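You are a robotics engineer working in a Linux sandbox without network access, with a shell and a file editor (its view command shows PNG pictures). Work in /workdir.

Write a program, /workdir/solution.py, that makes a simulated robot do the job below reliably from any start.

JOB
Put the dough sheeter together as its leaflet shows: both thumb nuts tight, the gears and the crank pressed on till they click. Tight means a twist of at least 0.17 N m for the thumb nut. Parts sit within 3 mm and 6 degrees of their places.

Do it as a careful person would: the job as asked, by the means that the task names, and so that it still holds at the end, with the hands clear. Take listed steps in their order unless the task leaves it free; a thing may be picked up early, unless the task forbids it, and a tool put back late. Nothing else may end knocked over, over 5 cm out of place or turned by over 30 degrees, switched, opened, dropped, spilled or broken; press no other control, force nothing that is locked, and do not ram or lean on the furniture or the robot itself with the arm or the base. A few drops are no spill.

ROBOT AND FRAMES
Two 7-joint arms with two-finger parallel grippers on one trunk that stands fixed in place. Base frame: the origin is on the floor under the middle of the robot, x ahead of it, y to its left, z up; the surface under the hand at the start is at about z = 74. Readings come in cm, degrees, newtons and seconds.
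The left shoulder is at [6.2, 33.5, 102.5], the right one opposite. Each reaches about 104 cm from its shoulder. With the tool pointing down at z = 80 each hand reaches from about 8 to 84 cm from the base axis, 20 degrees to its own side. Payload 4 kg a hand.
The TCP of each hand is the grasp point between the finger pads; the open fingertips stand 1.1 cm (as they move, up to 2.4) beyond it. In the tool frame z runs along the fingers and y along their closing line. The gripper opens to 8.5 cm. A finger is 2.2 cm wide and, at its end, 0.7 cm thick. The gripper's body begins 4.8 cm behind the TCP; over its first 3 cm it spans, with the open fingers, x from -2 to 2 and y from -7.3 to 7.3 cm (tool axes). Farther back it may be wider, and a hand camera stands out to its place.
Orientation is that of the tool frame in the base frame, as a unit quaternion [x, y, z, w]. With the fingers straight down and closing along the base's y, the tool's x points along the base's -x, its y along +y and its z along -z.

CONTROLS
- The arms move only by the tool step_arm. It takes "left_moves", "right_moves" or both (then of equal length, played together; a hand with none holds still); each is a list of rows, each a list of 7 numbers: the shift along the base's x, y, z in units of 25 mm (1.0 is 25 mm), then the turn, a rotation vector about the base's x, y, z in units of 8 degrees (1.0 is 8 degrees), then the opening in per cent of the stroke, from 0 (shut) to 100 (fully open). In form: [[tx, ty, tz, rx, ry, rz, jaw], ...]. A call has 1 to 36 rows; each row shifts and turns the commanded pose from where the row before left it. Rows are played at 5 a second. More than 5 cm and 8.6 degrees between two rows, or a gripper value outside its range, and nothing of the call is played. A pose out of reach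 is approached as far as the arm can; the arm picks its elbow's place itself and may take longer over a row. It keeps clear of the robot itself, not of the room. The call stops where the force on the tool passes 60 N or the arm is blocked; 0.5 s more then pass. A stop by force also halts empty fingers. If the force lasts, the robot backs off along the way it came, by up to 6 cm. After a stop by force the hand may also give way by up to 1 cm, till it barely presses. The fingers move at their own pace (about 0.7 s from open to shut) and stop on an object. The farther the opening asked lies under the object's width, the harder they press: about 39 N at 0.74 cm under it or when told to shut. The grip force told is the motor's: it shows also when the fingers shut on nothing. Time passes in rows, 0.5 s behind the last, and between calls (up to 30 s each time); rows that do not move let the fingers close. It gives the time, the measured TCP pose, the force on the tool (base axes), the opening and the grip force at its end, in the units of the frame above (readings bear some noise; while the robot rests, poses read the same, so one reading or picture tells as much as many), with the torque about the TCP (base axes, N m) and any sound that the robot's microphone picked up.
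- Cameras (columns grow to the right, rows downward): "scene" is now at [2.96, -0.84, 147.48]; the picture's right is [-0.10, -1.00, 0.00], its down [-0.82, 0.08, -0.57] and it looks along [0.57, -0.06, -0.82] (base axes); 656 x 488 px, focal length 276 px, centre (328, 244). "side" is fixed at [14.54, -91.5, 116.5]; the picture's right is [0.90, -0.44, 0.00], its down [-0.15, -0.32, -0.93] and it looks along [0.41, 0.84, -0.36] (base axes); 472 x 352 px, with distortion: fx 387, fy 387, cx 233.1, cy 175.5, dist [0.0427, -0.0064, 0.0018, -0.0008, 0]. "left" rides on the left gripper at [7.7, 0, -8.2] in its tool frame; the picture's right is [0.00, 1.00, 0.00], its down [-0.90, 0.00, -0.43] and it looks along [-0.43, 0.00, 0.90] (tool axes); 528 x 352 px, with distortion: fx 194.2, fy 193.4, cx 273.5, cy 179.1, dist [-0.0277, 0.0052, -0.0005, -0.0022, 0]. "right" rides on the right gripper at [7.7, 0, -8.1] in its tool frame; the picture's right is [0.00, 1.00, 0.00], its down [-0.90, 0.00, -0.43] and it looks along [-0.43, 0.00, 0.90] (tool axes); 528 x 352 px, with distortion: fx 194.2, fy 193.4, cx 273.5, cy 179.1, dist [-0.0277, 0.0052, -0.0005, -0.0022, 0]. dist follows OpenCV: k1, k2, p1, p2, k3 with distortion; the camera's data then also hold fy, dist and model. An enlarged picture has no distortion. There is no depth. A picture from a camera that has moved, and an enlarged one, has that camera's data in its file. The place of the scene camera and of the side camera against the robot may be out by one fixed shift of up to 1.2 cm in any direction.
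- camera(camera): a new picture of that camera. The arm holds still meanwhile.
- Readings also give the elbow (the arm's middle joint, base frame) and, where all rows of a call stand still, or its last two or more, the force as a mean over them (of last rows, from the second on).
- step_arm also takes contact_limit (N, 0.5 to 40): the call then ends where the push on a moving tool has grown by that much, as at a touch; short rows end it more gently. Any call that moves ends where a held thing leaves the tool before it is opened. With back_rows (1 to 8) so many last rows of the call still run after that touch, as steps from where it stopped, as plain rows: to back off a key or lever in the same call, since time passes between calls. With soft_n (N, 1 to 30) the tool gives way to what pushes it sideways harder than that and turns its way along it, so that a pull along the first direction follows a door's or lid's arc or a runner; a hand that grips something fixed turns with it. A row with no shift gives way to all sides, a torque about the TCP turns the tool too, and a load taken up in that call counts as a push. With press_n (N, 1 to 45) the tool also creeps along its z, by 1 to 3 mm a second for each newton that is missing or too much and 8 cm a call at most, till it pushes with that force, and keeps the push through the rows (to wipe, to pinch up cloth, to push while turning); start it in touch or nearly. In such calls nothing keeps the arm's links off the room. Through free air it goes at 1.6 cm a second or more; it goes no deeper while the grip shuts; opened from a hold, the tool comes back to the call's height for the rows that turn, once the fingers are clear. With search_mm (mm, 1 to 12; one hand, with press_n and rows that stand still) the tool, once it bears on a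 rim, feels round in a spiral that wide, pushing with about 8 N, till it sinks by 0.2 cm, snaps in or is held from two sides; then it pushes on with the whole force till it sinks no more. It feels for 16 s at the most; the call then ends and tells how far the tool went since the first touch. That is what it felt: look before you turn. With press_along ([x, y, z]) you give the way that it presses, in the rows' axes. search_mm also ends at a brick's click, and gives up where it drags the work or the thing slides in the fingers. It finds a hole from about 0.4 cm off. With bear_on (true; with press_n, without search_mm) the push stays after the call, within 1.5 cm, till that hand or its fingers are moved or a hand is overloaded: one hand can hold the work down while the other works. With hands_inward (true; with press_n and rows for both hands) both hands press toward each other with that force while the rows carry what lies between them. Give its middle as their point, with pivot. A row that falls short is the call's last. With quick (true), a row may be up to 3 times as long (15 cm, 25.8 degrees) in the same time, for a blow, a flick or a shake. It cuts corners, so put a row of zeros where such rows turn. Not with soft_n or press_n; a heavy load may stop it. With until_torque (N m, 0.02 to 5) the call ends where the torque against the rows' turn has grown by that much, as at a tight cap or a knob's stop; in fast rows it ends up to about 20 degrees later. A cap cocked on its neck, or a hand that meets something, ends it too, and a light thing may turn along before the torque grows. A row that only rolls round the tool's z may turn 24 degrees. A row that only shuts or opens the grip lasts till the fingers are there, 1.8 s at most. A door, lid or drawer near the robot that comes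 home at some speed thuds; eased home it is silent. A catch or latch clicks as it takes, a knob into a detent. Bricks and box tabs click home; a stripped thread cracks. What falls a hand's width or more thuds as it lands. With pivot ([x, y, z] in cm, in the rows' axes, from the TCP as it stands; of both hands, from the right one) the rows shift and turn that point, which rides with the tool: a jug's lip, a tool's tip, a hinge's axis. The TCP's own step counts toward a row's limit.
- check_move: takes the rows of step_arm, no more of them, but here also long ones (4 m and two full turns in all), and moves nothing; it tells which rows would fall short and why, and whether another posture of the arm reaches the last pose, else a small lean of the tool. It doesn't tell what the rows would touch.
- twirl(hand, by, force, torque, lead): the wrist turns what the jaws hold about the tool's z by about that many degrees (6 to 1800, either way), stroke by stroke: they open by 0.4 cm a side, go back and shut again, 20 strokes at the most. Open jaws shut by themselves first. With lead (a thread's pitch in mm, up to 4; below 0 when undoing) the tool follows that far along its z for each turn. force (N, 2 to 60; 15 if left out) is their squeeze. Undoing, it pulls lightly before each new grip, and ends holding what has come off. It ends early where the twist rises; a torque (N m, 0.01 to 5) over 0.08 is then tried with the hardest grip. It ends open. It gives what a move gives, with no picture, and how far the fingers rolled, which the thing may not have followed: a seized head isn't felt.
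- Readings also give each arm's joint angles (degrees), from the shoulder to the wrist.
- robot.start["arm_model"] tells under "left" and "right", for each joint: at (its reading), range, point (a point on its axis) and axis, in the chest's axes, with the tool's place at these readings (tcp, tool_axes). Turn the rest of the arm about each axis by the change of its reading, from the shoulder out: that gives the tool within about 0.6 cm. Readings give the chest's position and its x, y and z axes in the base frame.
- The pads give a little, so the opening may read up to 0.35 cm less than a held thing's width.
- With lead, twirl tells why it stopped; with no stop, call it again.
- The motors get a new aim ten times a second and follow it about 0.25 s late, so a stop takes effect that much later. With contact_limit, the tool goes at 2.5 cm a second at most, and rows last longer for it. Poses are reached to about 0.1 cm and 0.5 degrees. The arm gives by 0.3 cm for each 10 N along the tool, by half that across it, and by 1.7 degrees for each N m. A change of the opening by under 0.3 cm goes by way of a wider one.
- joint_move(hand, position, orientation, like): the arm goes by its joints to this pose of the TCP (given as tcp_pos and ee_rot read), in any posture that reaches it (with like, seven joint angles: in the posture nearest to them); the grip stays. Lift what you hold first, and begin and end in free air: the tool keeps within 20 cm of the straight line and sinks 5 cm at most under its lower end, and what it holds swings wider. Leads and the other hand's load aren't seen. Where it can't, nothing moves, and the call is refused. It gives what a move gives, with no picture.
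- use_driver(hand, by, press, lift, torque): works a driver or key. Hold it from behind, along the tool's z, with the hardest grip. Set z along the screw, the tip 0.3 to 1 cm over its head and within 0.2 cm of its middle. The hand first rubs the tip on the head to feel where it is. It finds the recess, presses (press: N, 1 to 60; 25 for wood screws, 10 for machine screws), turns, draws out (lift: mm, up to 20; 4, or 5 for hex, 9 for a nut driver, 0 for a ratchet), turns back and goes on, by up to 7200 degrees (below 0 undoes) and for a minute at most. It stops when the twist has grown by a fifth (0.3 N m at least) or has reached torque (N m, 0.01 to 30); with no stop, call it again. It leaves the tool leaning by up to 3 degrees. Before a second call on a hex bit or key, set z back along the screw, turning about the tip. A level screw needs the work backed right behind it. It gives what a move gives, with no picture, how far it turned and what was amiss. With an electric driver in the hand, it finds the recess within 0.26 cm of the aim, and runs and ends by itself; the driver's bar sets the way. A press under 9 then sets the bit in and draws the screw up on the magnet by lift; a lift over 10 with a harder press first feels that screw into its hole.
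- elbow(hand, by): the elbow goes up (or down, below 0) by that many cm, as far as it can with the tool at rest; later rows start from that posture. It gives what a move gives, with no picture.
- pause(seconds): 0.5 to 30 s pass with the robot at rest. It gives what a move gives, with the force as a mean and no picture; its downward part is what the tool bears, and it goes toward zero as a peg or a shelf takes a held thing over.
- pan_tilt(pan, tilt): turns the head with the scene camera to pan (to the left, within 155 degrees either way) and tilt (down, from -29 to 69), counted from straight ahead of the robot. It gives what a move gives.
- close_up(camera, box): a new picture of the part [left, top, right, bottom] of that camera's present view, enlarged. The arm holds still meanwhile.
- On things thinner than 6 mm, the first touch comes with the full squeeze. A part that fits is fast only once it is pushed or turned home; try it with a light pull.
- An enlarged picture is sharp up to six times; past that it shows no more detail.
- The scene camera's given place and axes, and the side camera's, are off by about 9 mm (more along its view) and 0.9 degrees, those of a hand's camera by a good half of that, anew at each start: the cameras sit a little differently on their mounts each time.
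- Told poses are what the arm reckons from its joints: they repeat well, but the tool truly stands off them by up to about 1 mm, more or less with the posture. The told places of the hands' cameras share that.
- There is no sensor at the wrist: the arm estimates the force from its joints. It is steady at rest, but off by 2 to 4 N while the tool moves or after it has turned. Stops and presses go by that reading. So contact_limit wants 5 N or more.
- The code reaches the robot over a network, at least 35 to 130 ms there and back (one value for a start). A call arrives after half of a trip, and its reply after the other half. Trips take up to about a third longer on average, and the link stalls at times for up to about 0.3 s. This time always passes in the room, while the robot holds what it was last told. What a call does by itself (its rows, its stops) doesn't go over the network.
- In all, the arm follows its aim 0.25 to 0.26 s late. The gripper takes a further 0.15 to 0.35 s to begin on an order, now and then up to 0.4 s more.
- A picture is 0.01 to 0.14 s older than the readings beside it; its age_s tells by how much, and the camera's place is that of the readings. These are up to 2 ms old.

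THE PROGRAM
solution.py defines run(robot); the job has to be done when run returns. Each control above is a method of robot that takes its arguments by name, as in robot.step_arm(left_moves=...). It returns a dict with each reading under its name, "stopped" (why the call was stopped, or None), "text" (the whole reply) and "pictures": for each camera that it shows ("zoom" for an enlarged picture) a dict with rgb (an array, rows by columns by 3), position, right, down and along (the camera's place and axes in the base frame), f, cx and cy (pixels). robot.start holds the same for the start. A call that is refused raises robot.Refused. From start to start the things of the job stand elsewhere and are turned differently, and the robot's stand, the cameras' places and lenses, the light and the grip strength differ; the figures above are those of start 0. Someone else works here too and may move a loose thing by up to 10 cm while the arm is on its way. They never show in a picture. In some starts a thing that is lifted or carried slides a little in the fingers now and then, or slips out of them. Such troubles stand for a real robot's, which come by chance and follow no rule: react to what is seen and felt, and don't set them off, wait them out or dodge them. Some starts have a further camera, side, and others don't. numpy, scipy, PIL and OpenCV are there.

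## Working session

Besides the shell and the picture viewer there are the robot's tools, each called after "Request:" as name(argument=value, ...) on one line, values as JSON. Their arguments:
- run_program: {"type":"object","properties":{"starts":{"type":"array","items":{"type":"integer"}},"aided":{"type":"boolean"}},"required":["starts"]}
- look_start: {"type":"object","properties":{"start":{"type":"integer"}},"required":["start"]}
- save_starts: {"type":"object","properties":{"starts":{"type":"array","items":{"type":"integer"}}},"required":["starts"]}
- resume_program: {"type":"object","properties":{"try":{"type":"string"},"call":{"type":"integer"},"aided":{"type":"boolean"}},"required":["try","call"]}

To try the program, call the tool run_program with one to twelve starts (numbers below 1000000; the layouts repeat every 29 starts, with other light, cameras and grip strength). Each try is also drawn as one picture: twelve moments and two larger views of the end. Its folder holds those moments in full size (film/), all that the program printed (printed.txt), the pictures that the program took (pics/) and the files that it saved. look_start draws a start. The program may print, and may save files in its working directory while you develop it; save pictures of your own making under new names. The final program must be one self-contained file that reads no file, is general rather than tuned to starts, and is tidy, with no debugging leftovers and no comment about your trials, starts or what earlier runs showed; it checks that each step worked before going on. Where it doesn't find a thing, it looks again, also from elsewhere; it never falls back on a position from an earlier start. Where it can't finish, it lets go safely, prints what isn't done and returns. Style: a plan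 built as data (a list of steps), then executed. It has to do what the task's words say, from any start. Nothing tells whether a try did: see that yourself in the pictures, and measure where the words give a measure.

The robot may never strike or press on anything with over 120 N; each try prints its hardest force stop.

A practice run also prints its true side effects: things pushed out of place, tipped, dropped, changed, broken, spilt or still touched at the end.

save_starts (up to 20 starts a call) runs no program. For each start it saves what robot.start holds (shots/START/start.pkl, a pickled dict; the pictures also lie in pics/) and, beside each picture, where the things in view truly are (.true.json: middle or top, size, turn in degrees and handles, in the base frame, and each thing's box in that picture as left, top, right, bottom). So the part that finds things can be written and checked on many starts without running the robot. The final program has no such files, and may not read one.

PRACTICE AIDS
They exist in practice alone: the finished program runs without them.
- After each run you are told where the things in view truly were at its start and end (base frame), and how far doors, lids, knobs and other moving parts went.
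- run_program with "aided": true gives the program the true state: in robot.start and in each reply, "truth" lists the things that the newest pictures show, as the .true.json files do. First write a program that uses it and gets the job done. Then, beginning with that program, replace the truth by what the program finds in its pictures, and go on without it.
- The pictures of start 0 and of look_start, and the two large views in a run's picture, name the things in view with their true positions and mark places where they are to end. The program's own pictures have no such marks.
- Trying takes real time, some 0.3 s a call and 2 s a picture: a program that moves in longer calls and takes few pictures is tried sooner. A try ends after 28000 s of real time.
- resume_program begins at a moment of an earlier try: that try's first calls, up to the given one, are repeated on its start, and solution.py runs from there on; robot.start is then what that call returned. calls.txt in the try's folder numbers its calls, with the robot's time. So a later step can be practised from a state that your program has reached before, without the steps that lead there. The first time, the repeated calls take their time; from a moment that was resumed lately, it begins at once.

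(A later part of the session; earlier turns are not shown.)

```bash
cd /workdir && sed -n 1,330p src/75_fitter.py
```

```text
# ---------------------------------------------------------------------------
# Carrying out the steps
# ---------------------------------------------------------------------------

ATTEMPTS = 9
TOUCH = 7               # N
PITCH = 0.125           # of the studs' thread
TIGHT = 0.25            # N m
SHORTEST_STROKE = 8     # poses


class Fitter:
    def __init__(self, robot):
        self.link, self.bench = Link(robot), Bench()
        self.head = Head(self.link)
        self.hands = {name: Hand(self.link, name) for name in HANDS}
        self.hand = self.hands["left"]
        self.shunned = []       # tool poses that have been tried in vain during this step

    def carry_out(self, step):
        """Do a step, trying again after each setback; tells whether it got done."""
        self.shunned = []
        for _ in range(ATTEMPTS):
            try:
                if step.action is not Fitter.survey:
                    self.find_missing()
                step.action(self, step)
                return True
            except Setback as setback:
                print(f"Setback ({step.text}): {setback}")
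                if isinstance(setback, Missing):
                    self.bench.forget(setback.thing)
        return False

    @contextlib.contextmanager
    def trying(self, tool):
        """Shun a tool pose for the rest of the step if the work there meets a setback."""
        self.shunned.append(tool)
        yield
        self.shunned.pop()

    def stand_down(self):
        """Set down what is still held, and take the hands away."""
        try:
            if self.hand.held:
                self.set_down()
            self.use(None)
        except Setback as setback:
            print("The hands stay where they are:", setback)

    def use(self, name):
        """Park the other hand and work with this one; with None both are parked."""
        for hand in self.hands.values():
            if hand.name != name and distance(hand.tool, hand.rest)[0] > 1:
                hand.travel(hand.rest, self.bench.things)
        self.hand = self.hands.get(name, self.hand)
        return self.hand

    # -- Looking --

    def overview(self):
        self.use(None)
        table = box(*zip(TABLE_LOW, TABLE_HIGH), (TABLE, TABLE))
        return self.head.look(np.vstack([table, (TABLE_HIGH[0] + BACK_ROW[0], 0, TABLE + 27)]))

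    def view_of(self, point, radius, names=None, focal=190, suits=lambda tool: True):
        """Take a hand's camera over a point and look at what lies round it."""
        for name in names or sorted(HANDS, key=lambda name: name != self.hand.name)[:1 if self.hand.held else 2]:
            tool = next(filter(suits, self.hands[name].viewpoints(point, self.bench.things)), None)
            if tool is not None:
                self.use(name).travel(tool, self.bench.things)
                if not self.hand.held and self.hand.opening < STROKE:
                    self.hand.set_jaws(STROKE)
                return self.hand.look(point + lathe(2, (0, 0), [(0, radius)]), focal)
        raise Setback("no hand can look there")

    def calibrate(self, name):
        """Find how a hand's camera sits, from views of the frame at both ends and turned about."""
        bench, hand, sightings = self.bench, self.hands[name], []
        frame = Belief(None, (2, 2, 0, 0, 0, 5))
        for end, least_turn in ((6, 0), (-6, 0), (0, 115)):
            before = hand.tool
            view = self.view_of(apply(bench.frame.pose, (end, 0, 3)), 23, [name], 330,
                                lambda tool: distance(before, tool)[1] >= least_turn)
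            if not bench.find_frame(Search(view), bench.frame.middle[:2] - 12, bench.frame.middle[:2] + 12):
                raise Setback("the hand's camera does not show the frame")
            if not sightings:
                frame.pose = frame.prior = on_table(bench.frame.pose)
            view.carrier = Belief(view.carrier.pose, (0.04,) * 6)
            view.carrier.pose = frame.pose @ inverse(bench.frame.pose) @ view.carrier.prior
            sightings.append(Sighting(view, FRAME.shape, [frame]))
        fit(sightings, [frame, hand.mount] + [sighting.view.carrier for sighting in sightings], (0.6, 0.4, 0.25, 0.12))
        bench.place_frame(frame.pose)
        if min(fit([sighting], [], [0.12]) for sighting in sightings) < LEAST_MERIT:
            hand.mount.pose = CAMERA_MOUNT
            raise Setback("the views of the frame do not agree")

    def survey(self, step):
        self.bench = bench = Bench()
        for hand in self.hands.values():
            if distance(hand.tool, hand.rest)[0] > 1:
                hand.follow([shift(z=max(0, TABLE + 38 - hand.aim[2, 3])) @ hand.aim])
        search = Search(self.overview())
        bench.add_found(search, LEAFLET, TABLE_LOW + BACK_ROW, TABLE_HIGH + BACK_ROW)
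        if not bench.find_frame(search, TABLE_LOW, TABLE_HIGH):
            raise Setback("the frame is not to be seen")
        from_afar = bench.frame.pose
        for name in reversed(HANDS):
            self.calibrate(name)
        self.head.align(search.view, from_afar, bench.frame.pose)
        bench.things = [bench.frame]
        for kind in KINDS:
            bench.add_found(search, kind, *np.array([TABLE_LOW, TABLE_HIGH]) + BACK_ROW * (kind is LEAFLET))

    def find_missing(self):
        for kind in KINDS:
            while kind.grips and self.bench.lacks(kind):
                self.seek(kind)

    def seek(self, kind):
        """Look for a thing: where it was last, then from the head, then all over the table."""
        bench = self.bench

        def shows(view, low, high):
            if kind is FRAME:
                return bench.find_frame(Search(view), low, high)
            found = bench.add_found(Search(view), kind, low, high)
            for thing in found:
                try:
                    self.inspect(thing)
                except Missing as missing:
                    bench.forget(missing.thing)
            return any(thing in bench.things for thing in found)

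        def shows_near(place):
            try:
                view = self.view_of(np.r_[place[:2], TABLE], 21, focal=450)
            except Missing:
                raise
            except Setback:
                return False
            return shows(view, place[:2] - 19, place[:2] + 19)

        last = [thing.middle for thing in [bench.frame] + bench.missed if thing.kind is kind][-1:]
        behind_frame = bench.frame.middle * [1.25, 1.25, 0]
        cells = sorted(grid((35, 60, 75), (-45, -22, 0, 22, 45), [0]), key=lambda at: np.linalg.norm(at - behind_frame))
        if not (any(map(shows_near, last)) or shows(self.overview(), TABLE_LOW, TABLE_HIGH)
                or any(map(shows_near, [behind_frame] + cells))):
            raise Setback(f"the {kind.name} is not to be seen")

    def inspect(self, thing, name=None):
        kind, before = thing.kind, thing.pose
        view = self.view_of(thing.middle, kind.shape.radius + 7, name and [name, *HANDS], suits=lambda tool:
                            abs(unit((inverse(before) @ tool @ CAMERA_MOUNT)[:3, 3])[0]) >= kind.slant)
        if self.bench.study(view, thing) < kind.plain:
            raise Missing(thing, "is not where it seemed to be")
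        if kind.tip:
            thing.pose = max((thing.pose @ way for way in about(Z, 2)),
                             key=lambda where: self.tip_merit(thing, where) * 1.2 ** (where[:, 0] @ before[:, 0]))
        thing.studied = True

    def tip_merit(self, thing, where):
        """How plainly an enlarged picture shows a part's telling end where that pose would have it.

        A plain bore's edge shows inside a chamfer too, so a chamfered face gets the benefit of the doubt.
        """
        tip = thing.kind.tip
        view = self.hand.look(apply(where, tip.points))
        share, _ = best_fit(view, tip, [(where, where, (0.12, 0.1, 0.1, 0, 0, 0), 0)], self.bench.screens(thing))
        return (share + 0.05) * (1.4 if (inverse(where) @ view.pose)[0, 3] < 0 else 1)

    def sight(self, points):
        """Measure both the frame and the part in the hand, from where the hand is."""
        hand, thing = self.hand, self.hand.held
        thing.pose = hand.tool @ hand.hold
        view = hand.look(np.vstack([points, apply(thing.pose, thing.kind.shape.corners + box(1, 1, 1))]))
        self.bench.track_hold(view, hand)
        if not self.bench.track_frame(view):
            self.seek(FRAME)
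            raise Setback("the frame is not where it was")

    # -- Taking parts up and setting them down --

    def seat_berth(self, step):
        frame = self.bench.frame.pose
        return Berth([frame @ seat for seat in step.seats], frame[:3, :3] @ step.way, seated=True,
                     aside=self.bench.outward(apply(frame, step.seat)))

    def route(self, thing, berths, things=None, names=HANDS, choices=None):
        """The best way to take a thing from where it lies to the berths."""
        source = Berth([thing.pose @ symmetry for symmetry in thing.kind.symmetries])
        if thing.way is not None:
            source.way, source.seated, source.aside = thing.way, True, self.bench.outward(thing.middle)
        return best_route(thing.kind, [*berths, source], things or self.bench.others(thing),
                          {name: 1.5 * (name != self.hand.name) for name in names}, choices, self.shunned)

    def routes_to_seat(self, thing, step):
        """Straight to the seat, or, for a long part that has fallen over, from hand to hand."""
        kind, berth = thing.kind, self.seat_berth(step)
        yield self.route(thing, [berth])
        if kind.shape.radius < 8 or flattened(kind, thing.pose)[1]:
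            return
        legs = filter(None, (best_route(kind, [berth], self.bench.others(thing), {name: 0}, [grasp])
                             for name in HANDS for grasp in grasps(kind)))
        for leg in sorted(legs, key=lambda leg: leg.cost):
            giver = OTHER[leg.hand]
            firsts = [grasp for grasp in grasps(kind)
                      if meeting(self.bench.aloft, {giver: grasp, leg.hand: leg.grasp}) is not None]
            route = firsts and self.route(thing, [], names=[giver], choices=firsts)
            yield route and replace(route, second=leg.grasp)

    def onward(self, berth, roughly=False):
        """The best way to bring what is in the hand to a berth; roughly takes no heed of how it has slid."""
        hand = self.hand
        length, angle = distance(hand.grasp.pose, inverse(hand.hold))
        grasp = hand.grasp if roughly or (length < 0.3 and angle < 4) else replace(hand.grasp, pose=inverse(hand.hold))
        route = best_route(hand.held.kind, [berth], self.bench.others(hand.held), {hand.name: 0}, [grasp], self.shunned)
        return route.visits[0] if route and not route.blockers else None

    def pick(self, thing, route):
        """Take a thing up. Gives False, with the hand empty, if it turns out to lie otherwise."""
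        hand, visit, kind = self.use(route.hand), route.visits[-1], thing.kind
        hand.travel(visit.empty[-1], self.bench.things)
        hand.opening, hand.way_out, thing.studied = visit.opening, visit.empty, False
        hand.go(beyond(visit.empty, STAND_OFF)[::-1])
        view = hand.look(apply(thing.pose, kind.shape.corners + box(1.5, 1.5, 1.5)))
        if self.bench.settle(view, thing) < LEAST_MERIT:
            return False
        where = nearest([thing.pose @ symmetry for symmetry in kind.symmetries], visit.pose)
        move = where @ inverse(visit.pose)
        length, angle = distance(visit.empty[0], move @ visit.empty[0])
        if length > 0.6 or angle > 7:
            thing.studied = True
            return False
        hand.way_out = [move @ tool for tool in visit.empty]
        goal = hand.way_out[0]
        hand.go([goal @ shift(z=-STAND_OFF)])
        hand.follow([goal], 0.5, contact_limit=TOUCH + 1)
        if distance(hand.tool, goal)[0] > 0.4:
            raise Setback(f"the fingers met something on the way to the {kind.name}")
        hand.take(thing, route.grasp, goal)
        thing.way = None
        hand.way_out = [pose((tool - visit.empty[0])[:3, 3]) @ pose(goal[:3, 3], (move @ tool)[:3, :3])
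                        for tool in visit.loaded]
        hand.withdraw()
        return True

    def fetch(self, thing, routes, depth=0):
        """Take a thing up by the first of the routes(thing) that exists, clearing what is in the way."""
        for _ in range(6):
            route = next(filter(None, routes(thing)), None)
            if not thing.studied:
                self.inspect(thing, route and route.hand)
            elif route is None or (route.blockers and depth > 1):
                return None
            elif route.blockers:
                self.move_aside(route.blockers[0], depth + 1)
                thing.studied = False
            else:
                with self.trying(route.visits[-1].empty[0]):
                    taken = self.pick(thing, route)
                if taken:
                    return route
        raise Setback(f"the {thing.kind.name} could not be taken up")

    def hand_over(self, grasp):
        """Pass what is held to the other hand, which takes it by that grasp."""
        giver, taker, thing = self.hand, self.hands[OTHER[self.hand.name]], self.hand.held
        where = meeting(self.bench.aloft, {giver.name: giver.grasp, taker.name: grasp})
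        giver.travel(where @ giver.grasp.pose, self.bench.things)
        taker.travel(where @ grasp.pose @ shift(z=-12), self.bench.others(thing))
        self.bench.track_hold(giver.look(apply(where, thing.kind.shape.corners + box(2, 2, 2))), giver)
        goal = giver.tool @ giver.hold @ grasp.pose
        taker.opening, taker.way_out = min(grasp.width + 2, STROKE), [goal, taker.aim]
        taker.go([goal @ shift(z=-7), goal], stride=1, contact_limit=TOUCH + 2)
        giver.follow([giver.aim])
        try:
            taker.take(thing, grasp, goal)
        except Missing as missing:
            raise Setback(f"the {taker.name} hand could not take the {thing.kind.name} over") from missing
        self.hand, giver.held, giver.way_out = taker, None, [giver.aim @ shift(z=-12)]
        giver.set_jaws(min(giver.width + 2, STROKE))
        self.use(taker.name)

    def let_go(self, visit):
        """Open the fingers and back them off."""
        hand, thing = self.hand, self.hand.held
        thing.pose, hand.held = hand.tool @ hand.hold, None
        hand.way_out = [hand.aim @ inverse(visit.empty[0]) @ tool for tool in visit.empty]
        hand.set_jaws(visit.opening)
        hand.follow([hand.aim @ shift(z=-STAND_OFF)], 1.5)

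    def set_down(self, spots=()):
        """Put what is in the hand on the table, on one of these spots if it can."""
        hand, thing = self.use(self.hand.name), self.hand.held
        choices = itertools.chain([spots], (self.bench.free_spots(thing, up) for up in thing.kind.ups))
        visits = (self.onward(Berth([spot @ s for spot in choice for s in thing.kind.symmetries]), roughly)
                  for choice in choices if choice for roughly in (False, True))
        visit = next(filter(None, visits), None)
        if visit is None:
            raise Setback(f"there is no place to set the {thing.kind.name} down")
        with self.trying(visit.loaded[0]):
            hand.travel(visit.loaded[-1], self.bench.things)
            hand.way_out = visit.loaded
            hand.go(beyond(visit.loaded, 5)[::-1])
            hand.follow([visit.loaded[0], shift(z=-1.2) @ visit.loaded[0]], 0.4, contact_limit=TOUCH)
            if hand.tool[2, 3] > visit.loaded[0][2, 3] + 1.7:
                raise Setback(f"the {thing.kind.name} met something above the table")
        self.let_go(visit)

    def move_aside(self, thing, depth=0):
        """Set a part down where there is room, lying so that it can go on to its seat if that can be had."""
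        kind = thing.kind
        steps = [step for step in PLAN if step.kind is kind and step.action is Fitter.fit]
        step = steps[sum(other.kind is kind for other in self.bench.machine)]

        def berth(spots, costs=0.0):
            return Berth([spot @ symmetry for spot in spots for symmetry in kind.symmetries], costs=costs)

        def onward_costs(spots):
            things = self.as_built(step) + [other for other in self.bench.others(thing) if other.loose]
            leg = best_route(kind, [self.seat_berth(step), berth(spots)], things, dict.fromkeys(HANDS, 0))
            legs = [leg and best_route(kind, [berth([spot])], things, {leg.hand: 0}, [leg.grasp]) for spot in spots]
            return np.repeat([leg.cost if leg else math.inf for leg in legs], len(kind.symmetries))

        def routes(_):
            for foresee, up in itertools.product((True, False), kind.ups):
                spots = self.bench.free_spots(thing, up)
```

```bash
cd /workdir && sed -n 331,800p src/75_fitter.py; cat src/80_plan.py
```

```text
                if spots:
                    yield self.route(thing, [berth(spots, onward_costs(spots) if foresee else 0.0)])

        route = self.fetch(thing, routes, depth)
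        if route is None:
            thing.studied = False
            raise Setback(f"no grasp reaches the {kind.name}")
        self.set_down([route.visits[0].pose])

    # -- Getting ready --

    def as_built(self, until=None):
        """The fixed things, and the parts on their seats as they will be before a step."""
        steps = itertools.takewhile(lambda step: step is not until, PLAN)
        return [thing for thing in self.bench.things if not thing.kind.grips] + [
            Thing(step.kind, self.bench.frame.pose @ step.seats[0], step.seats[0]) for step in steps if step.kind]

    def reaches(self, step):
        """Whether a hand will be able to do a step where the frame stands."""
        things = self.as_built(step)
        if step.action is Fitter.screw:
            return any(len(self.stroke(name, things[-1].pose, things[:-1])) >= SHORTEST_STROKE for name in HANDS)
        route = best_route(step.kind, [self.seat_berth(step)], things, dict.fromkeys(HANDS, 0))
        return route is not None and route.cost < 9

    def in_the_way(self, lane):
        return [thing for thing in self.bench.others(self.bench.frame)
                if gap(FRAME.shape, lane, thing, 1.5) < gap(FRAME.shape, lane[0], thing, 1.5) - 0.2]

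    def needed_pushes(self):
        """The least pushes after which the hands reach all the frame's seats, and the frame's way."""
        bench, start = self.bench, self.bench.frame.pose
        steps = sorted((step for step in PLAN[::-1] if step.kind), key=lambda step: step.action is Fitter.fit)

        def serves(where):
            bench.place_frame(where)
            hitch = next((step for step in steps if not self.reaches(step)), None)
            steps.sort(key=lambda step: step is not hitch)
            bench.place_frame(start)
            return hitch is None

        options = [] if serves(start) else grid(range(-12, 13, 2), range(-18, 19, 2), range(-90, 91, 30))
        for amounts in sorted(options, key=lambda amounts: abs(amounts) @ (1, 1, 0.2) + 3 * np.count_nonzero(amounts)):
            pushes, lane = [amount * np.eye(6)[k] for k, amount in zip((1, 0, 5), amounts) if amount], [start]
            for push in pushes:
                lane += between(lane[-1], lane[-1] @ nudge(push), 1, 5)
            nearer = lane[-1][0, 3] < start[0, 3] - 1
            on_the_table = apply(lane[-1], FRAME.shape.vertices)[:, 0].min() > np.min(bench.ground, 0)[0] - 4
            if (nearer and on_the_table and all(thing.loose for thing in self.in_the_way(lane))
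                    and serves(lane[-2]) and serves(lane[-1])):
                return pushes, lane
        return [], []

    def bring_near(self, step):
        """Push the frame to where the hands can work on it, if they can't where it is."""
        bench = self.bench
        for _ in range(3):
            pushes, bench.lane = self.needed_pushes()
            if not pushes:
                break
            for thing in self.in_the_way(bench.lane):
                if thing in self.in_the_way(bench.lane):
                    self.move_aside(thing)
            for push in pushes:
                self.push_frame(push)
        bench.lane = []

    def push_frame(self, push):
        """Push with open fingers: lengthwise against two brackets, else from within the channel."""
        bench, options = self.bench, []
        stance = shift(3.1 * np.sign(push[0]), 0, 8) if push[0] else shift(z=2.7) @ turn(90 * Z)
        give = np.sign(push) * (1, 0.7, 0, 0, 0, 6)
        for hand, flip in itertools.product(self.hands.values(), about(Z, 2)):
            start, end = (bench.frame.pose @ nudge(six) @ stance @ DOWN @ flip for six in (0 * push, push))
            path = np.array([*hand.way_up(start)[::-1], start, *between(start, end), *hand.way_up(end)])
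            if followable(hand.name, path):
                options.append((strain(hand.name, path).max() - 4 * gap(hand_shape(STROKE), path[:3], bench.frame),
                                hand, start, end))
        if not options:
            raise Setback("no hand can push the frame")
        _, hand, start, end = min(options, key=lambda option: option[0])
        way_in = [*hand.way_up(start)[::-1], start]
        self.use(hand.name).travel(way_in[0], bench.things)
        hand.opening, hand.way_out = STROKE, way_in[::-1]
        hand.go(way_in, contact_limit=TOUCH + 2)
        hand.follow([bench.frame.pose @ nudge(push + give) @ inverse(bench.frame.pose) @ start, end], 0.3, 1.5)
        hand.way_out = [hand.aim, *hand.way_up(hand.aim)]
        bench.place_frame(hand.aim @ inverse(start) @ bench.frame.pose)
        self.seek(FRAME)

    def make_room(self, step):
        """Move the parts that could not be reached once others are on the frame."""
        for later in PLAN[::-1]:
            for thing in self.bench.loose(later.kind) if later.action is Fitter.fit else ():
                if gap(thing.kind.shape, thing.pose, self.bench.frame, 6.0) < 6:
                    route = self.route(thing, [], self.as_built(later))
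                    if route is None or route.cost > 10:
                        self.move_aside(thing)

    # -- Fitting --

    def fit(self, step):
        """Fetch a part and bring it home."""
        for _ in range(4):
            if self.hand.held and self.hand.held.kind is not step.kind:
                self.set_down()
            if self.hand.held:
                return self.bring_home(step)
            thing = self.handiest(step)
            route = self.fetch(thing, lambda part: self.routes_to_seat(part, step))
            if route is None:
                self.move_aside(thing)
            elif route.second:
                self.hand_over(route.second)
        raise Setback(f"no grasp takes the {step.kind.name} to its seat")

    def handiest(self, step):
        def cost(thing):
            route = self.route(thing, [self.seat_berth(step)])
            return thing.way is None, route.cost if route else math.inf

        things = self.bench.loose(step.kind)
        return min(things, key=cost) if len(things) > 1 else things[0]

    def bring_home(self, step):
        hand, bench, thing = self.use(self.hand.name), self.bench, self.hand.held
        for looked in (False, True):
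            visit = self.onward(self.seat_berth(step))
            if visit is None or hand.tries > 1:
                self.set_down()
                raise Setback(f"the {thing.kind.name} could not reach its seat as it was held")
            if not looked or sum(distance(hand.aim, visit.loaded[-1])) > 6:
                hand.travel(visit.loaded[-1], bench.things)
            if not looked:
                self.sight(apply(bench.frame.pose, FRAME.shape.corners))
        seat = inverse(bench.frame.pose) @ visit.pose
        hand.way_out, hand.tries = visit.loaded, hand.tries + 1
        hand.go(beyond(visit.loaded, np.linalg.norm(step.way))[::-1], contact_limit=TOUCH + 2)
        self.sight(apply(visit.pose, thing.kind.shape.corners + box(4, 4, 1)))
        goal, way = bench.frame.pose @ seat @ inverse(hand.hold), bench.frame.pose[:3, :3] @ step.way
        hand.way_out = [goal @ inverse(visit.loaded[0]) @ tool for tool in visit.loaded]
        hand.go([pose(way) @ goal])
        if not self.feel_home(goal, unit(way), step.clicks):
            if thing.kind.tip:
                hand.hold = hand.hold @ turn(180 * Z)
                hand.grasp = replace(hand.grasp, pose=turn(180 * Z) @ hand.grasp.pose)
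            raise Setback(f"the {thing.kind.name} did not click this way round")
        self.let_go(visit)
        self.confirm(step, thing)

    def feel_home(self, goal, out, clicks):
        """Move in to the goal, feeling round where the part bears on a rim; False if a due click fails to come."""
        hand, sounds, inward = self.hand, len(self.link.sounds), (-out).tolist()

        def short():
            return (hand.tool - goal)[:3, 3] @ out

        def clicked():
            return any(word in str(self.link.sounds[sounds:]) for word in ("snap", "click"))

        def arrived():
            hand.follow([pose(-(short() + 0.45) * out) @ hand.aim], 0.3, contact_limit=TOUCH)
            return short() < 0.15 or (clicks and clicked())

        def arrived_beside(offset):
            hand.follow([pose(0.3 * out) @ hand.aim, pose((short() + 0.3) * out + offset) @ goal])
            return arrived()

        def arrived_by_search():
            hand.follow([hand.aim] * 3, press_n=9, search_mm=3, press_along=inward)
            return arrived()

        across = [axis for axis in self.bench.frame.pose[:3, :3].T if abs(axis @ out) < 0.5]
        offsets = [length * way * axis for length in (0.11, 0.22) for axis in across for way in (1, -1)]
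        if not (arrived() or any(map(arrived_beside, offsets)) or arrived_by_search()):
            raise Setback(f"the {hand.held.kind.name} stopped {short():.1f} cm short of its seat")
        if clicks and not clicked():
            hand.follow([hand.aim] * 5, press_n=12, press_along=inward)
        return clicked() or not clicks

    def confirm(self, step, thing):
        """Check in a picture that a part sits where it belongs."""
        bench = self.bench
        view = self.hand.look(apply(thing.pose, thing.kind.shape.corners + box(5, 5, 5)))
        bench.track_frame(view)
        seat = nearest(step.seats, inverse(bench.frame.pose) @ thing.pose)
        way = bench.frame.pose[:3, :3] @ step.way
        length, angle = bench.seat_miss(view, thing, step.seats if step.spins else [seat], way)
        if step.clicks or (length < 0.28 and angle < 5.5):
            thing.seat = nearest(step.seats, inverse(bench.frame.pose) @ thing.pose)
            bench.place_frame(bench.frame.pose)
        else:
            thing.seat, thing.way, thing.studied = None, way, length < math.inf
            raise Setback(f"the {thing.kind.name} does not sit right")

    def recheck(self, step):
        """Look again at the parts that merely rest on the frame, and put right what has shifted."""
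        for earlier in PLAN[:PLAN.index(step)]:
            if earlier.kind in (SHELF, GUARD):
                seated = [thing for thing in self.bench.machine
                          if thing.kind is earlier.kind and np.allclose(thing.seat[:3, 3], earlier.seat)]
                if seated:
                    self.view_of(seated[0].middle, 1)
                    self.confirm(earlier, seated[0])
                else:
                    self.fit(earlier)

    # -- Screwing --

    @staticmethod
    def stroke(name, nut, things):
        """The longest turn about a nut (given by its pose) that a hand can make in one go, as tool poses."""
        tools = [pose(apply(nut, (0, 0, 0.3 + fingertip(2.3)))) @ turn(-angle * Z) @ DOWN
                 for angle in range(0, 360, 20)]
        free = [leeway(name, [tool, tool @ shift(z=-2.5)]).min() > 0
                and all(gap(hand_shape(3.3), tool, thing) > LEAST_GAP for thing in things) for tool in tools]
        runs = [[]]
        for tool, usable in 2 * list(zip(tools, free)):
            if not (usable and followable(name, runs[-1][-1:] + [tool])):
                runs.append([])
            runs[-1] += [tool] * bool(usable)
        return max(runs, key=len)

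    def screw(self, step):
        """Run a nut down its stud in long, light strokes, and tighten it."""
        bench = self.bench
        nut = min((thing for thing in bench.things if thing.kind is step.kind),
                  key=lambda thing: distance(thing.pose, bench.frame.pose @ step.seats[0])[0])
        start = bench.frame.pose @ pose(step.way) @ step.seats[0]
        name, tools = max(((name, self.stroke(name, start, bench.others(nut))) for name in HANDS),
                          key=lambda option: len(option[1]) + 3 * (option[0] == self.hand.name))
        if len(tools) < SHORTEST_STROKE:
            raise Setback("no hand can turn the nut where it is")
        hand = self.use(name)
        way_in = [*hand.way_up(tools[0])[::-1], tools[0]]
        hand.travel(way_in[0], bench.things)
        hand.set_jaws(3.3)
        try:
            hand.go(way_in, contact_limit=TOUCH + 2)
            if nut.seat is not None:
                nut.seat = None
                self.run_down(tools, 0.9 * 360 * step.way[2] / PITCH)
            hand.follow(tools[3:4], angle=24)
            self.tighten()
        finally:
            hand.way_out = [hand.aim, *hand.way_up(hand.aim)]
        hand.withdraw()
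        self.confirm(step, nut)

    def run_down(self, tools, angle):
        hand = self.hand
        while angle > 40:
            stroke, hand.opening = tools[:1 + int(angle / 20)], 1.95
            stopped = hand.follow(stroke, angle=24, until_torque=0.45)["stopped"]
            if hand.width < 2.05:
                hand.set_jaws(3.3)
                raise Setback("the fingers find no nut on the stud")
            hand.opening = 3.3
            reached = np.argmin([distance(tool, hand.aim)[1] for tool in stroke])
            hand.follow([hand.aim, stroke[reached]])
            hand.follow(stroke[reached::-1], angle=24)
            angle = 0 if stopped else angle - 20 * reached

    def tighten(self):
        hand, stopped = self.hand, None
        for _ in range(5):
            stopped = stopped or self.link.call("twirl", hand=hand.name, by=720, force=20, torque=TIGHT,
                                                lead=4 * PITCH)["stopped"]
        hand.aim, hand.opening = hand.tool, hand.width
        if "torque asked" not in (stopped or ""):
            raise Setback(f"the nut did not come tight: {stopped}")


# ---------------------------------------------------------------------------
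# The job, in the leaflet's order
# ---------------------------------------------------------------------------

@dataclass(eq=False)
class Step:
    """seat and way are in the frame's axes; the part comes in straight from seat + way."""
    text: str
    action: callable
    kind: Kind = None
    seat: tuple = None
    way: np.ndarray = None
    clicks: bool = False
    spins: bool = False     # the part may sit turned any way about its shaft

    @property
    def seats(self):
        return [pose(self.seat) @ way for way in (about(X, 24) if self.spins else self.kind.symmetries)]


PLAN = [
    Step("find the frame and the parts", Fitter.survey),
    Step("have the frame within reach", Fitter.bring_near),
    Step("make room round the frame", Fitter.make_room),
    Step("lay the scraper in the base's channel", Fitter.fit, SCRAPER, (0, 0, 1.45), 2.5 * Z),
    Step("lay the steel roller in the lower slots", Fitter.fit, STEEL_ROLLER, (0, 0, 7.2), 3.5 * Z),
    Step("slide a bearing block in at the gear end", Fitter.fit, BLOCK, (9.8, 0, 8.2), 7.5 * Z),
    Step("slide a bearing block in at the plain end", Fitter.fit, BLOCK, (-9.8, 0, 8.2), 7.5 * Z),
    Step("lay the blue roller on the blocks", Fitter.fit, BLUE_ROLLER, (0, 0, 11.46), 5 * Z),
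    Step("set a feed shelf on the pins of the studs' side", Fitter.fit, SHELF, (0, 6, 8.58), 2.2 * Z),
    Step("set a feed shelf on the pins of the other side", Fitter.fit, SHELF, (0, -6, 8.58), 2.2 * Z),
    Step("set a bearing cap on the gear end", Fitter.fit, CAP, (9.8, 0, 12.26), 4.5 * Z),
    Step("set a bearing cap on the plain end", Fitter.fit, CAP, (-9.8, 0, 12.26), 4.5 * Z),
    Step("lay the tie bar over the studs", Fitter.fit, TIE_BAR, (0, 2.7, 15.27), 3.8 * Z),
    Step("put a thumb nut on the gear end's stud", Fitter.fit, NUT, (9.8, 2.7, 16.8), 2.3 * Z),
    Step("screw the gear end's thumb nut tight", Fitter.screw, NUT, (9.8, 2.7, 16.07), 0.73 * Z),
    Step("put a thumb nut on the plain end's stud", Fitter.fit, NUT, (-9.8, 2.7, 16.8), 2.3 * Z),
    Step("screw the plain end's thumb nut tight", Fitter.screw, NUT, (-9.8, 2.7, 16.07), 0.73 * Z),
    Step("press the brass gear on the steel roller", Fitter.fit, BRASS_GEAR, (11.7, 0, 7.2), 4.8 * X, clicks=True),
    Step("press the black gear on the blue roller", Fitter.fit, BLACK_GEAR, (11.7, 0, 11.46), 2.6 * X, clicks=True),
    Step("stand the gear guard in its pocket", Fitter.fit, GUARD, (12.05, 0, 4.0), 10.7 * Z),
    Step("press the crank on the steel roller", Fitter.fit, CRANK, (13.28, 0, 7.2), 2.8 * X, clicks=True, spins=True),
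    Step("see that the shelves and the guard still sit", Fitter.recheck),
]


def run(robot):
    fitter, left = Fitter(robot), list(PLAN)
    while left and fitter.carry_out(left[0]):
        print("Done:", left.pop(0).text)
    fitter.stand_down()
    for step in left:
        print("NOT DONE:", step.text)
```

```bash
cd /workdir && cat src/70_bench.py; cat tools/tdrop.py; cat tools/build.py
```

```text
# ---------------------------------------------------------------------------
# Keeping track of the things
# ---------------------------------------------------------------------------

TABLE_LOW, TABLE_HIGH = np.array([18, -66]), np.array([88, 66])
BACK_ROW = np.array([20, 0])        # the leaflet may stand so much farther off
LEDGES = (1.45, 4.8, 8.84)         # heights of the frame's base, the box lid and the feed shelves
FLAT, TILTED = (1, 1, 0.06, 0.4, 0.4, 8), (1, 1, 0.8, 12, 12, 10)
STANDING = (0.6, 0.6, 0.06, 0.15, 0.15, 3)


def on_table(where):
    return shift(*where[:2, 3], TABLE) @ turn(heading(where[:, 0]) * Z)


def best_fit(view, shape, guesses, screens, unlikeliness=lambda where: 0):
    """Fit each guess of (pivot, pose, spread about the pivot, handicap); gives the best share and pose."""
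    sightings = []
    for pivot, where, spread, _ in guesses:
        belief = Belief(pivot, spread)
        sightings.append(Sighting(view, shape, [belief, Belief(inverse(pivot) @ where)], screens))
        fit(sightings[-1:], [belief], [reach for reach in (0.6, 0.25, 0.12) if reach <= 2.5 * spread[0]])
    usual = 1 + np.median([s.lengths.sum() for s in sightings])
    merits = [((s.share() - 0.2) * s.lengths.sum() - 0.25 * s.unexplained()) / usual
              - guess[-1] - unlikeliness(s.placed()) for s, guess in zip(sightings, guesses)]
    best = sightings[np.argmax(merits)]
    return best.share(), best.placed()


class Bench:
    """What is known of the things on the table."""

    def __init__(self):
        self.things, self.frame = [], Thing(FRAME, None, np.eye(4))
        self.missed = []        # things as they were last seen, before they went missing
        self.ground = []        # places where something has been seen to lie on the table
        self.lane = []          # poses through which the frame is about to be pushed

    @property
    def machine(self):
        return [thing for thing in self.things if thing.seat is not None]

    @property
    def aloft(self):
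        """A place in free air over the middle of the table."""
        return np.array([np.mean(self.ground, 0)[0] - 4, 0, CLEAR_HEIGHT + 8])

    def others(self, *left_out):
        return [thing for thing in self.things if thing not in left_out]

    def screens(self, *left_out):
        return [(thing.kind.shape, thing.pose, 0.03) for thing in self.others(*left_out)]

    def loose(self, kind):
        return [thing for thing in self.things if thing.kind is kind and thing.loose]

    def forget(self, thing):
        self.things.remove(thing)
        self.missed.append(thing)

    def lacks(self, kind):
        return kind.count - sum(thing.kind is kind for thing in self.things)

    def outward(self, point):
        """A short step from a point over the frame toward the nearer of its long sides."""
        return 2 * np.sign(apply(inverse(self.frame.pose), point)[1]) * self.frame.pose[:3, 1]

    def levels(self, low, high):
        """The heights at which a part may have come to lie in a region."""
        points = np.vstack([apply(thing.pose, thing.kind.shape.feelers) for thing in self.things])
        top = points[((points[:, :2] > low) & (points[:, :2] < high)).all(1), 2].max(initial=0) - TABLE
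        return [level for level in (0, 0.6, 3, *LEDGES, 13) if level <= max(top + 0.5, 3)]

    def place_frame(self, where):
        if self.frame not in self.things:
            self.things.append(self.frame)
        for thing in self.machine:
            thing.pose = where @ thing.seat

    def find_frame(self, search, low, high):
        """Search for the frame with all that is on it; tells whether it was found."""
        solids = [apply(thing.seat, solid) for thing in self.machine[1:] for solid in thing.kind.shape.solids]
        kind = replace(FRAME, shape=Shape(FRAME.shape.solids + solids, spacing=0.4)) if solids else FRAME
        found = search.find(kind, [], low, high)
        if self.frame.pose is not None:
            places = [pose(offset) @ on_table(self.frame.pose) for offset in grid((-1.5, 0, 1.5), (-1.5, 0, 1.5), [0])]
            found += [search.judge(kind, where, search.masks[None].astype(np.float32), []) for where in places]
        merit, where = max(found, key=lambda entry: entry[0], default=(0, None))
        if merit > LEAST_MERIT:
            self.place_frame(where)
        return merit > LEAST_MERIT

    def add_found(self, search, kind, low, high):
        """Search for the things of a kind that are not known yet; gives those found."""
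        def doubt(thing):
            return sum(0.1 for other in missed if np.linalg.norm(other.middle - thing.middle) < 3)

        missing, missed = self.lacks(kind), [thing for thing in self.missed if thing.kind is kind]
        levels = self.levels(low, high) if missed else [0]
        found = [(merit, Thing(kind, where))
                 for merit, where in search.find(kind, self.things, low, high, missing + bool(missed), levels)]
        found = best_first((merit - doubt(thing), thing) for merit, thing in found)[:missing]
        self.ground += [thing.middle[:2] for merit, thing in found if merit > 0.45]
        found = [thing for merit, thing in found if merit > (0.28 if thing.loose else 0.22)]
        self.things += found
        return found

    def track_frame(self, view):
        """Fit the frame, with all that is on it, to a view; tells whether it is still about there."""
        belief = Belief(on_table(self.frame.pose), STANDING)
        share = fit([Sighting(view, thing.kind.shape, [belief, Belief(thing.seat)], self.screens(thing))
                     for thing in self.machine], [belief])
        if share > LEAST_MERIT:
            self.place_frame(belief.pose)
        return share > LEAST_MERIT

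    def track_hold(self, view, hand):
        """Fit the held part to a view; it may have slid or turned between the pads."""
        tool, thing = view.carrier.pose, hand.held
        guesses = [(tool, tool @ hand.hold, (0.2, 0.15, 0.08, 1, 3, 1), 0)]
        guesses += [(tool, tool @ shift(x, 0, z) @ turn(pitch * Y) @ hand.hold, (0.6, 0.15, 0.6, 3, 15, 3), 0.03)
                    for x, z, pitch in grid((-0.8, 0, 0.8), (-0.6, 0, 0.6), (-20, 0, 20))]
        share, thing.pose = best_fit(view, thing.kind.shape, guesses, self.screens(thing),
                                     lambda where: np.dot(distance(tool, where @ inverse(hand.hold)), (0.03, 0.003)))
        if share > LEAST_MERIT:
            hand.hold = inverse(tool) @ thing.pose
        thing.pose = tool @ hand.hold

    def settle(self, view, thing):
        """Fit a loose thing to a close view, lying flat unless the view speaks against it."""
        kind, eye, others = thing.kind, view.pose[:3, 3], self.others(thing)
        flat, usual = flattened(kind, thing.pose)
        ray, guesses = (eye - thing.middle) / (eye - thing.middle)[2], []
        ledges = [level for level in LEDGES if abs(lowest(kind.shape, flat) - TABLE - level) < 0.5 + 0.1 * level]
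        for rank, level in enumerate(dict.fromkeys([kind.racked * usual, 0, *ledges])):
            move = pose(ray * (TABLE + level - lowest(kind.shape, flat)))
            guesses += [(move @ pose(thing.middle), move @ flat @ phase, FLAT, 0.02 * rank) for phase in kind.phases]
        guesses += [(pose(thing.middle), turn_about(thing.middle, tip) @ thing.pose, TILTED, 0.08)
                    for tip in grid((-18, 0, 18), (-18, 0, 18), [0])]
        share, where = best_fit(view, kind.shape, guesses, self.screens(thing),
                                lambda where: 0.12 * max(0.25, abs(footing(kind.shape, where, others))))
        share *= borne(Thing(kind, where), others)
        if share > LEAST_MERIT:
            thing.pose = where
        return share

    def study(self, view, thing):
        """Find a loose thing anew in a close view, and its neighbours with it; gives how well it fits."""
        search = Search(view)
        if view.contains(view.pixels(self.frame.middle)):
            self.track_frame(view)
        for other in self.others(thing, *self.machine):
            if view.contains(view.pixels(other.middle)) and other.kind is not LEAFLET:
                merit, where = search.judge(other.kind, other.pose, search.tint_map(other.kind, []),
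                                            self.screens(other))
                other.pose = where if merit > LEAST_MERIT + 0.1 else other.pose
        kind, others = thing.kind, self.others(thing)
        low, high = thing.middle[:2] - 4, thing.middle[:2] + 4
        found = search.find(kind, others, low, high, 1, self.levels(low, high))
        found.append(search.judge(kind, thing.pose, search.tint_map(kind, others), self.screens(thing)))
        merit, where = max(found, key=lambda entry: entry[0])
        if merit < LEAST_MERIT / 2:
            return 0
        thing.pose = where
        return self.settle(view, thing)

    def seat_miss(self, view, thing, seats, way):
        """Fit a part that has been let go; gives how far and by what angle it is off the nearest seat."""
        kind, frame = thing.kind, self.frame.pose
        guesses = [(frame @ seat, frame @ seat @ phase, (0.1, 0.1, 0.05, 1, 1, 1), 0)
                   for seat in seats for phase in kind.phases]
        guesses += [(where, where, (0.6, 0.6, 0.6, 10, 10, 10), 0.25)
                    for where in [thing.pose] + [pose(out * unit(way)) @ frame @ seats[0] for out in (0, 0.8, 1.6)]]
        share, where = best_fit(view, kind.shape, guesses, self.screens(thing))
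        if share < LEAST_MERIT:
            return math.inf, math.inf
        thing.pose = where
        return min((distance(frame @ seat @ phase, where) for seat in seats for phase in kind.phases), key=sum)

    def free_spots(self, thing, up):
        """Poses in which a thing can be set down that way up, with room round it."""
        def cells(points):
            return np.round(2 * (np.asarray(points)[..., :2] - TABLE_LOW)).astype(np.int32)

        free = np.full(cells(TABLE_HIGH)[::-1], 1, np.uint8)
        taken = [apply(other.pose, other.kind.shape.vertices) for other in self.others(thing)]
        for outline in taken + [apply(where, box((-12, 24), 10, 0)) for where in [self.frame.pose, *self.lane]]:
            cv2.fillConvexPoly(free, cv2.convexHull(cells(outline)), 0)
        room = cv2.distanceTransform(free, cv2.DIST_L2, 3) / 2
        known = cv2.rectangle(np.zeros_like(room), cv2.boundingRect(cells(self.ground)), 1.5, cv2.FILLED)
        room = np.minimum(room, cv2.fillConvexPoly(known, cv2.convexHull(cells(self.ground)), 6))
        places = grid(*[np.arange(a, b, 2) for a, b in zip(TABLE_LOW, TABLE_HIGH)], [TABLE])
        ways = [yaw @ resting(thing.kind, up) for yaw in yaws(thing.kind, up, 30)]
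        rooms = np.array([sample(room, cells(places[:, None] + apply(way, thing.kind.shape.feelers[::4]))).min((1, 2))
                          for way in ways]).T
        merits = rooms.max(1) - np.linalg.norm((places - [45, 0, TABLE]) / [10, 20, 1], axis=1)
        spots = []
        for _ in range(8):
            k = np.where(rooms.max(1) > 1, merits, -np.inf).argmax()
            spots += [pose(places[k]) @ way for way, space in zip(ways, rooms[k]) if space > 1]
            merits[np.linalg.norm(places - places[k], axis=1) < 9] = -np.inf
        return spots
"""dry runs of a step with its part lying any way anywhere"""
from tplan import *
def one(a):
    seed,i,u=a; rng=np.random.default_rng(seed*1000+i*10+u); s=int(rng.choice([2,3,4,5,6,7,8,9,11,12,13,14,15,16,18,19,20,21,22])); B=world(s); F=Dry(B); st=PLAN[i]; k=st.kind; t0=time.time()
    for e in PLAN[:i]:
        if e.action is Fitter.fit: B.loose(e.kind)[0].seat=e.seats[0]
    B.place_frame(B.frame.pose); t=B.loose(k)[0]; home=t.middle
    for o in B.loose(k)[1:]: B.things.remove(o)
    for _ in range(500):
        p=home+rng.uniform()*(B.frame.middle-home)+rng.normal(0,4+_/50,3); t.pose=shift(p[0],p[1],TABLE)@turn(Z*rng.uniform(0,360))@resting(k,k.ups[u])
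        if all(gap(k.shape,shift(z=z)@t.pose,o)>0.05 for o in B.others(t) for z in (0,2,5,8)): break
    try: F.fit(st)
    except Setback as e: F.out.append('!! %s'%e)
    return '%s L%d %s %s near %.1f: %s %.0fs'%(a,s,k.name,np.round(k.ups[u],1),0,' '.join(F.out),time.time()-t0)
if __name__=='__main__':
    import multiprocessing as mp
    steps=[int(a) for a in sys.argv[2:]] or [3,4,6,9,11,12,15,18,19,20]
    with mp.Pool(2) as p:
        for r in p.imap(one,[(seed,i,u) for i in steps for u in range(len(PLAN[i].kind.ups)) for seed in range(int(sys.argv[1]))]): print(r.replace(' near 0.0',''),flush=True)
import glob,sys
s=''.join(open(f).read() for f in sorted(glob.glob('/workdir/src/*.py')))
if 'final' not in sys.argv:
    s+='\n\n'+'\n'.join(a for a in sys.argv[1:] if '=' in a)+'\n'+open('/workdir/dev/wrap.py').read()
open('/workdir/solution.py','w').write(s); compile(s,'solution.py','exec'); print(len(s.splitlines()),'lines')
```

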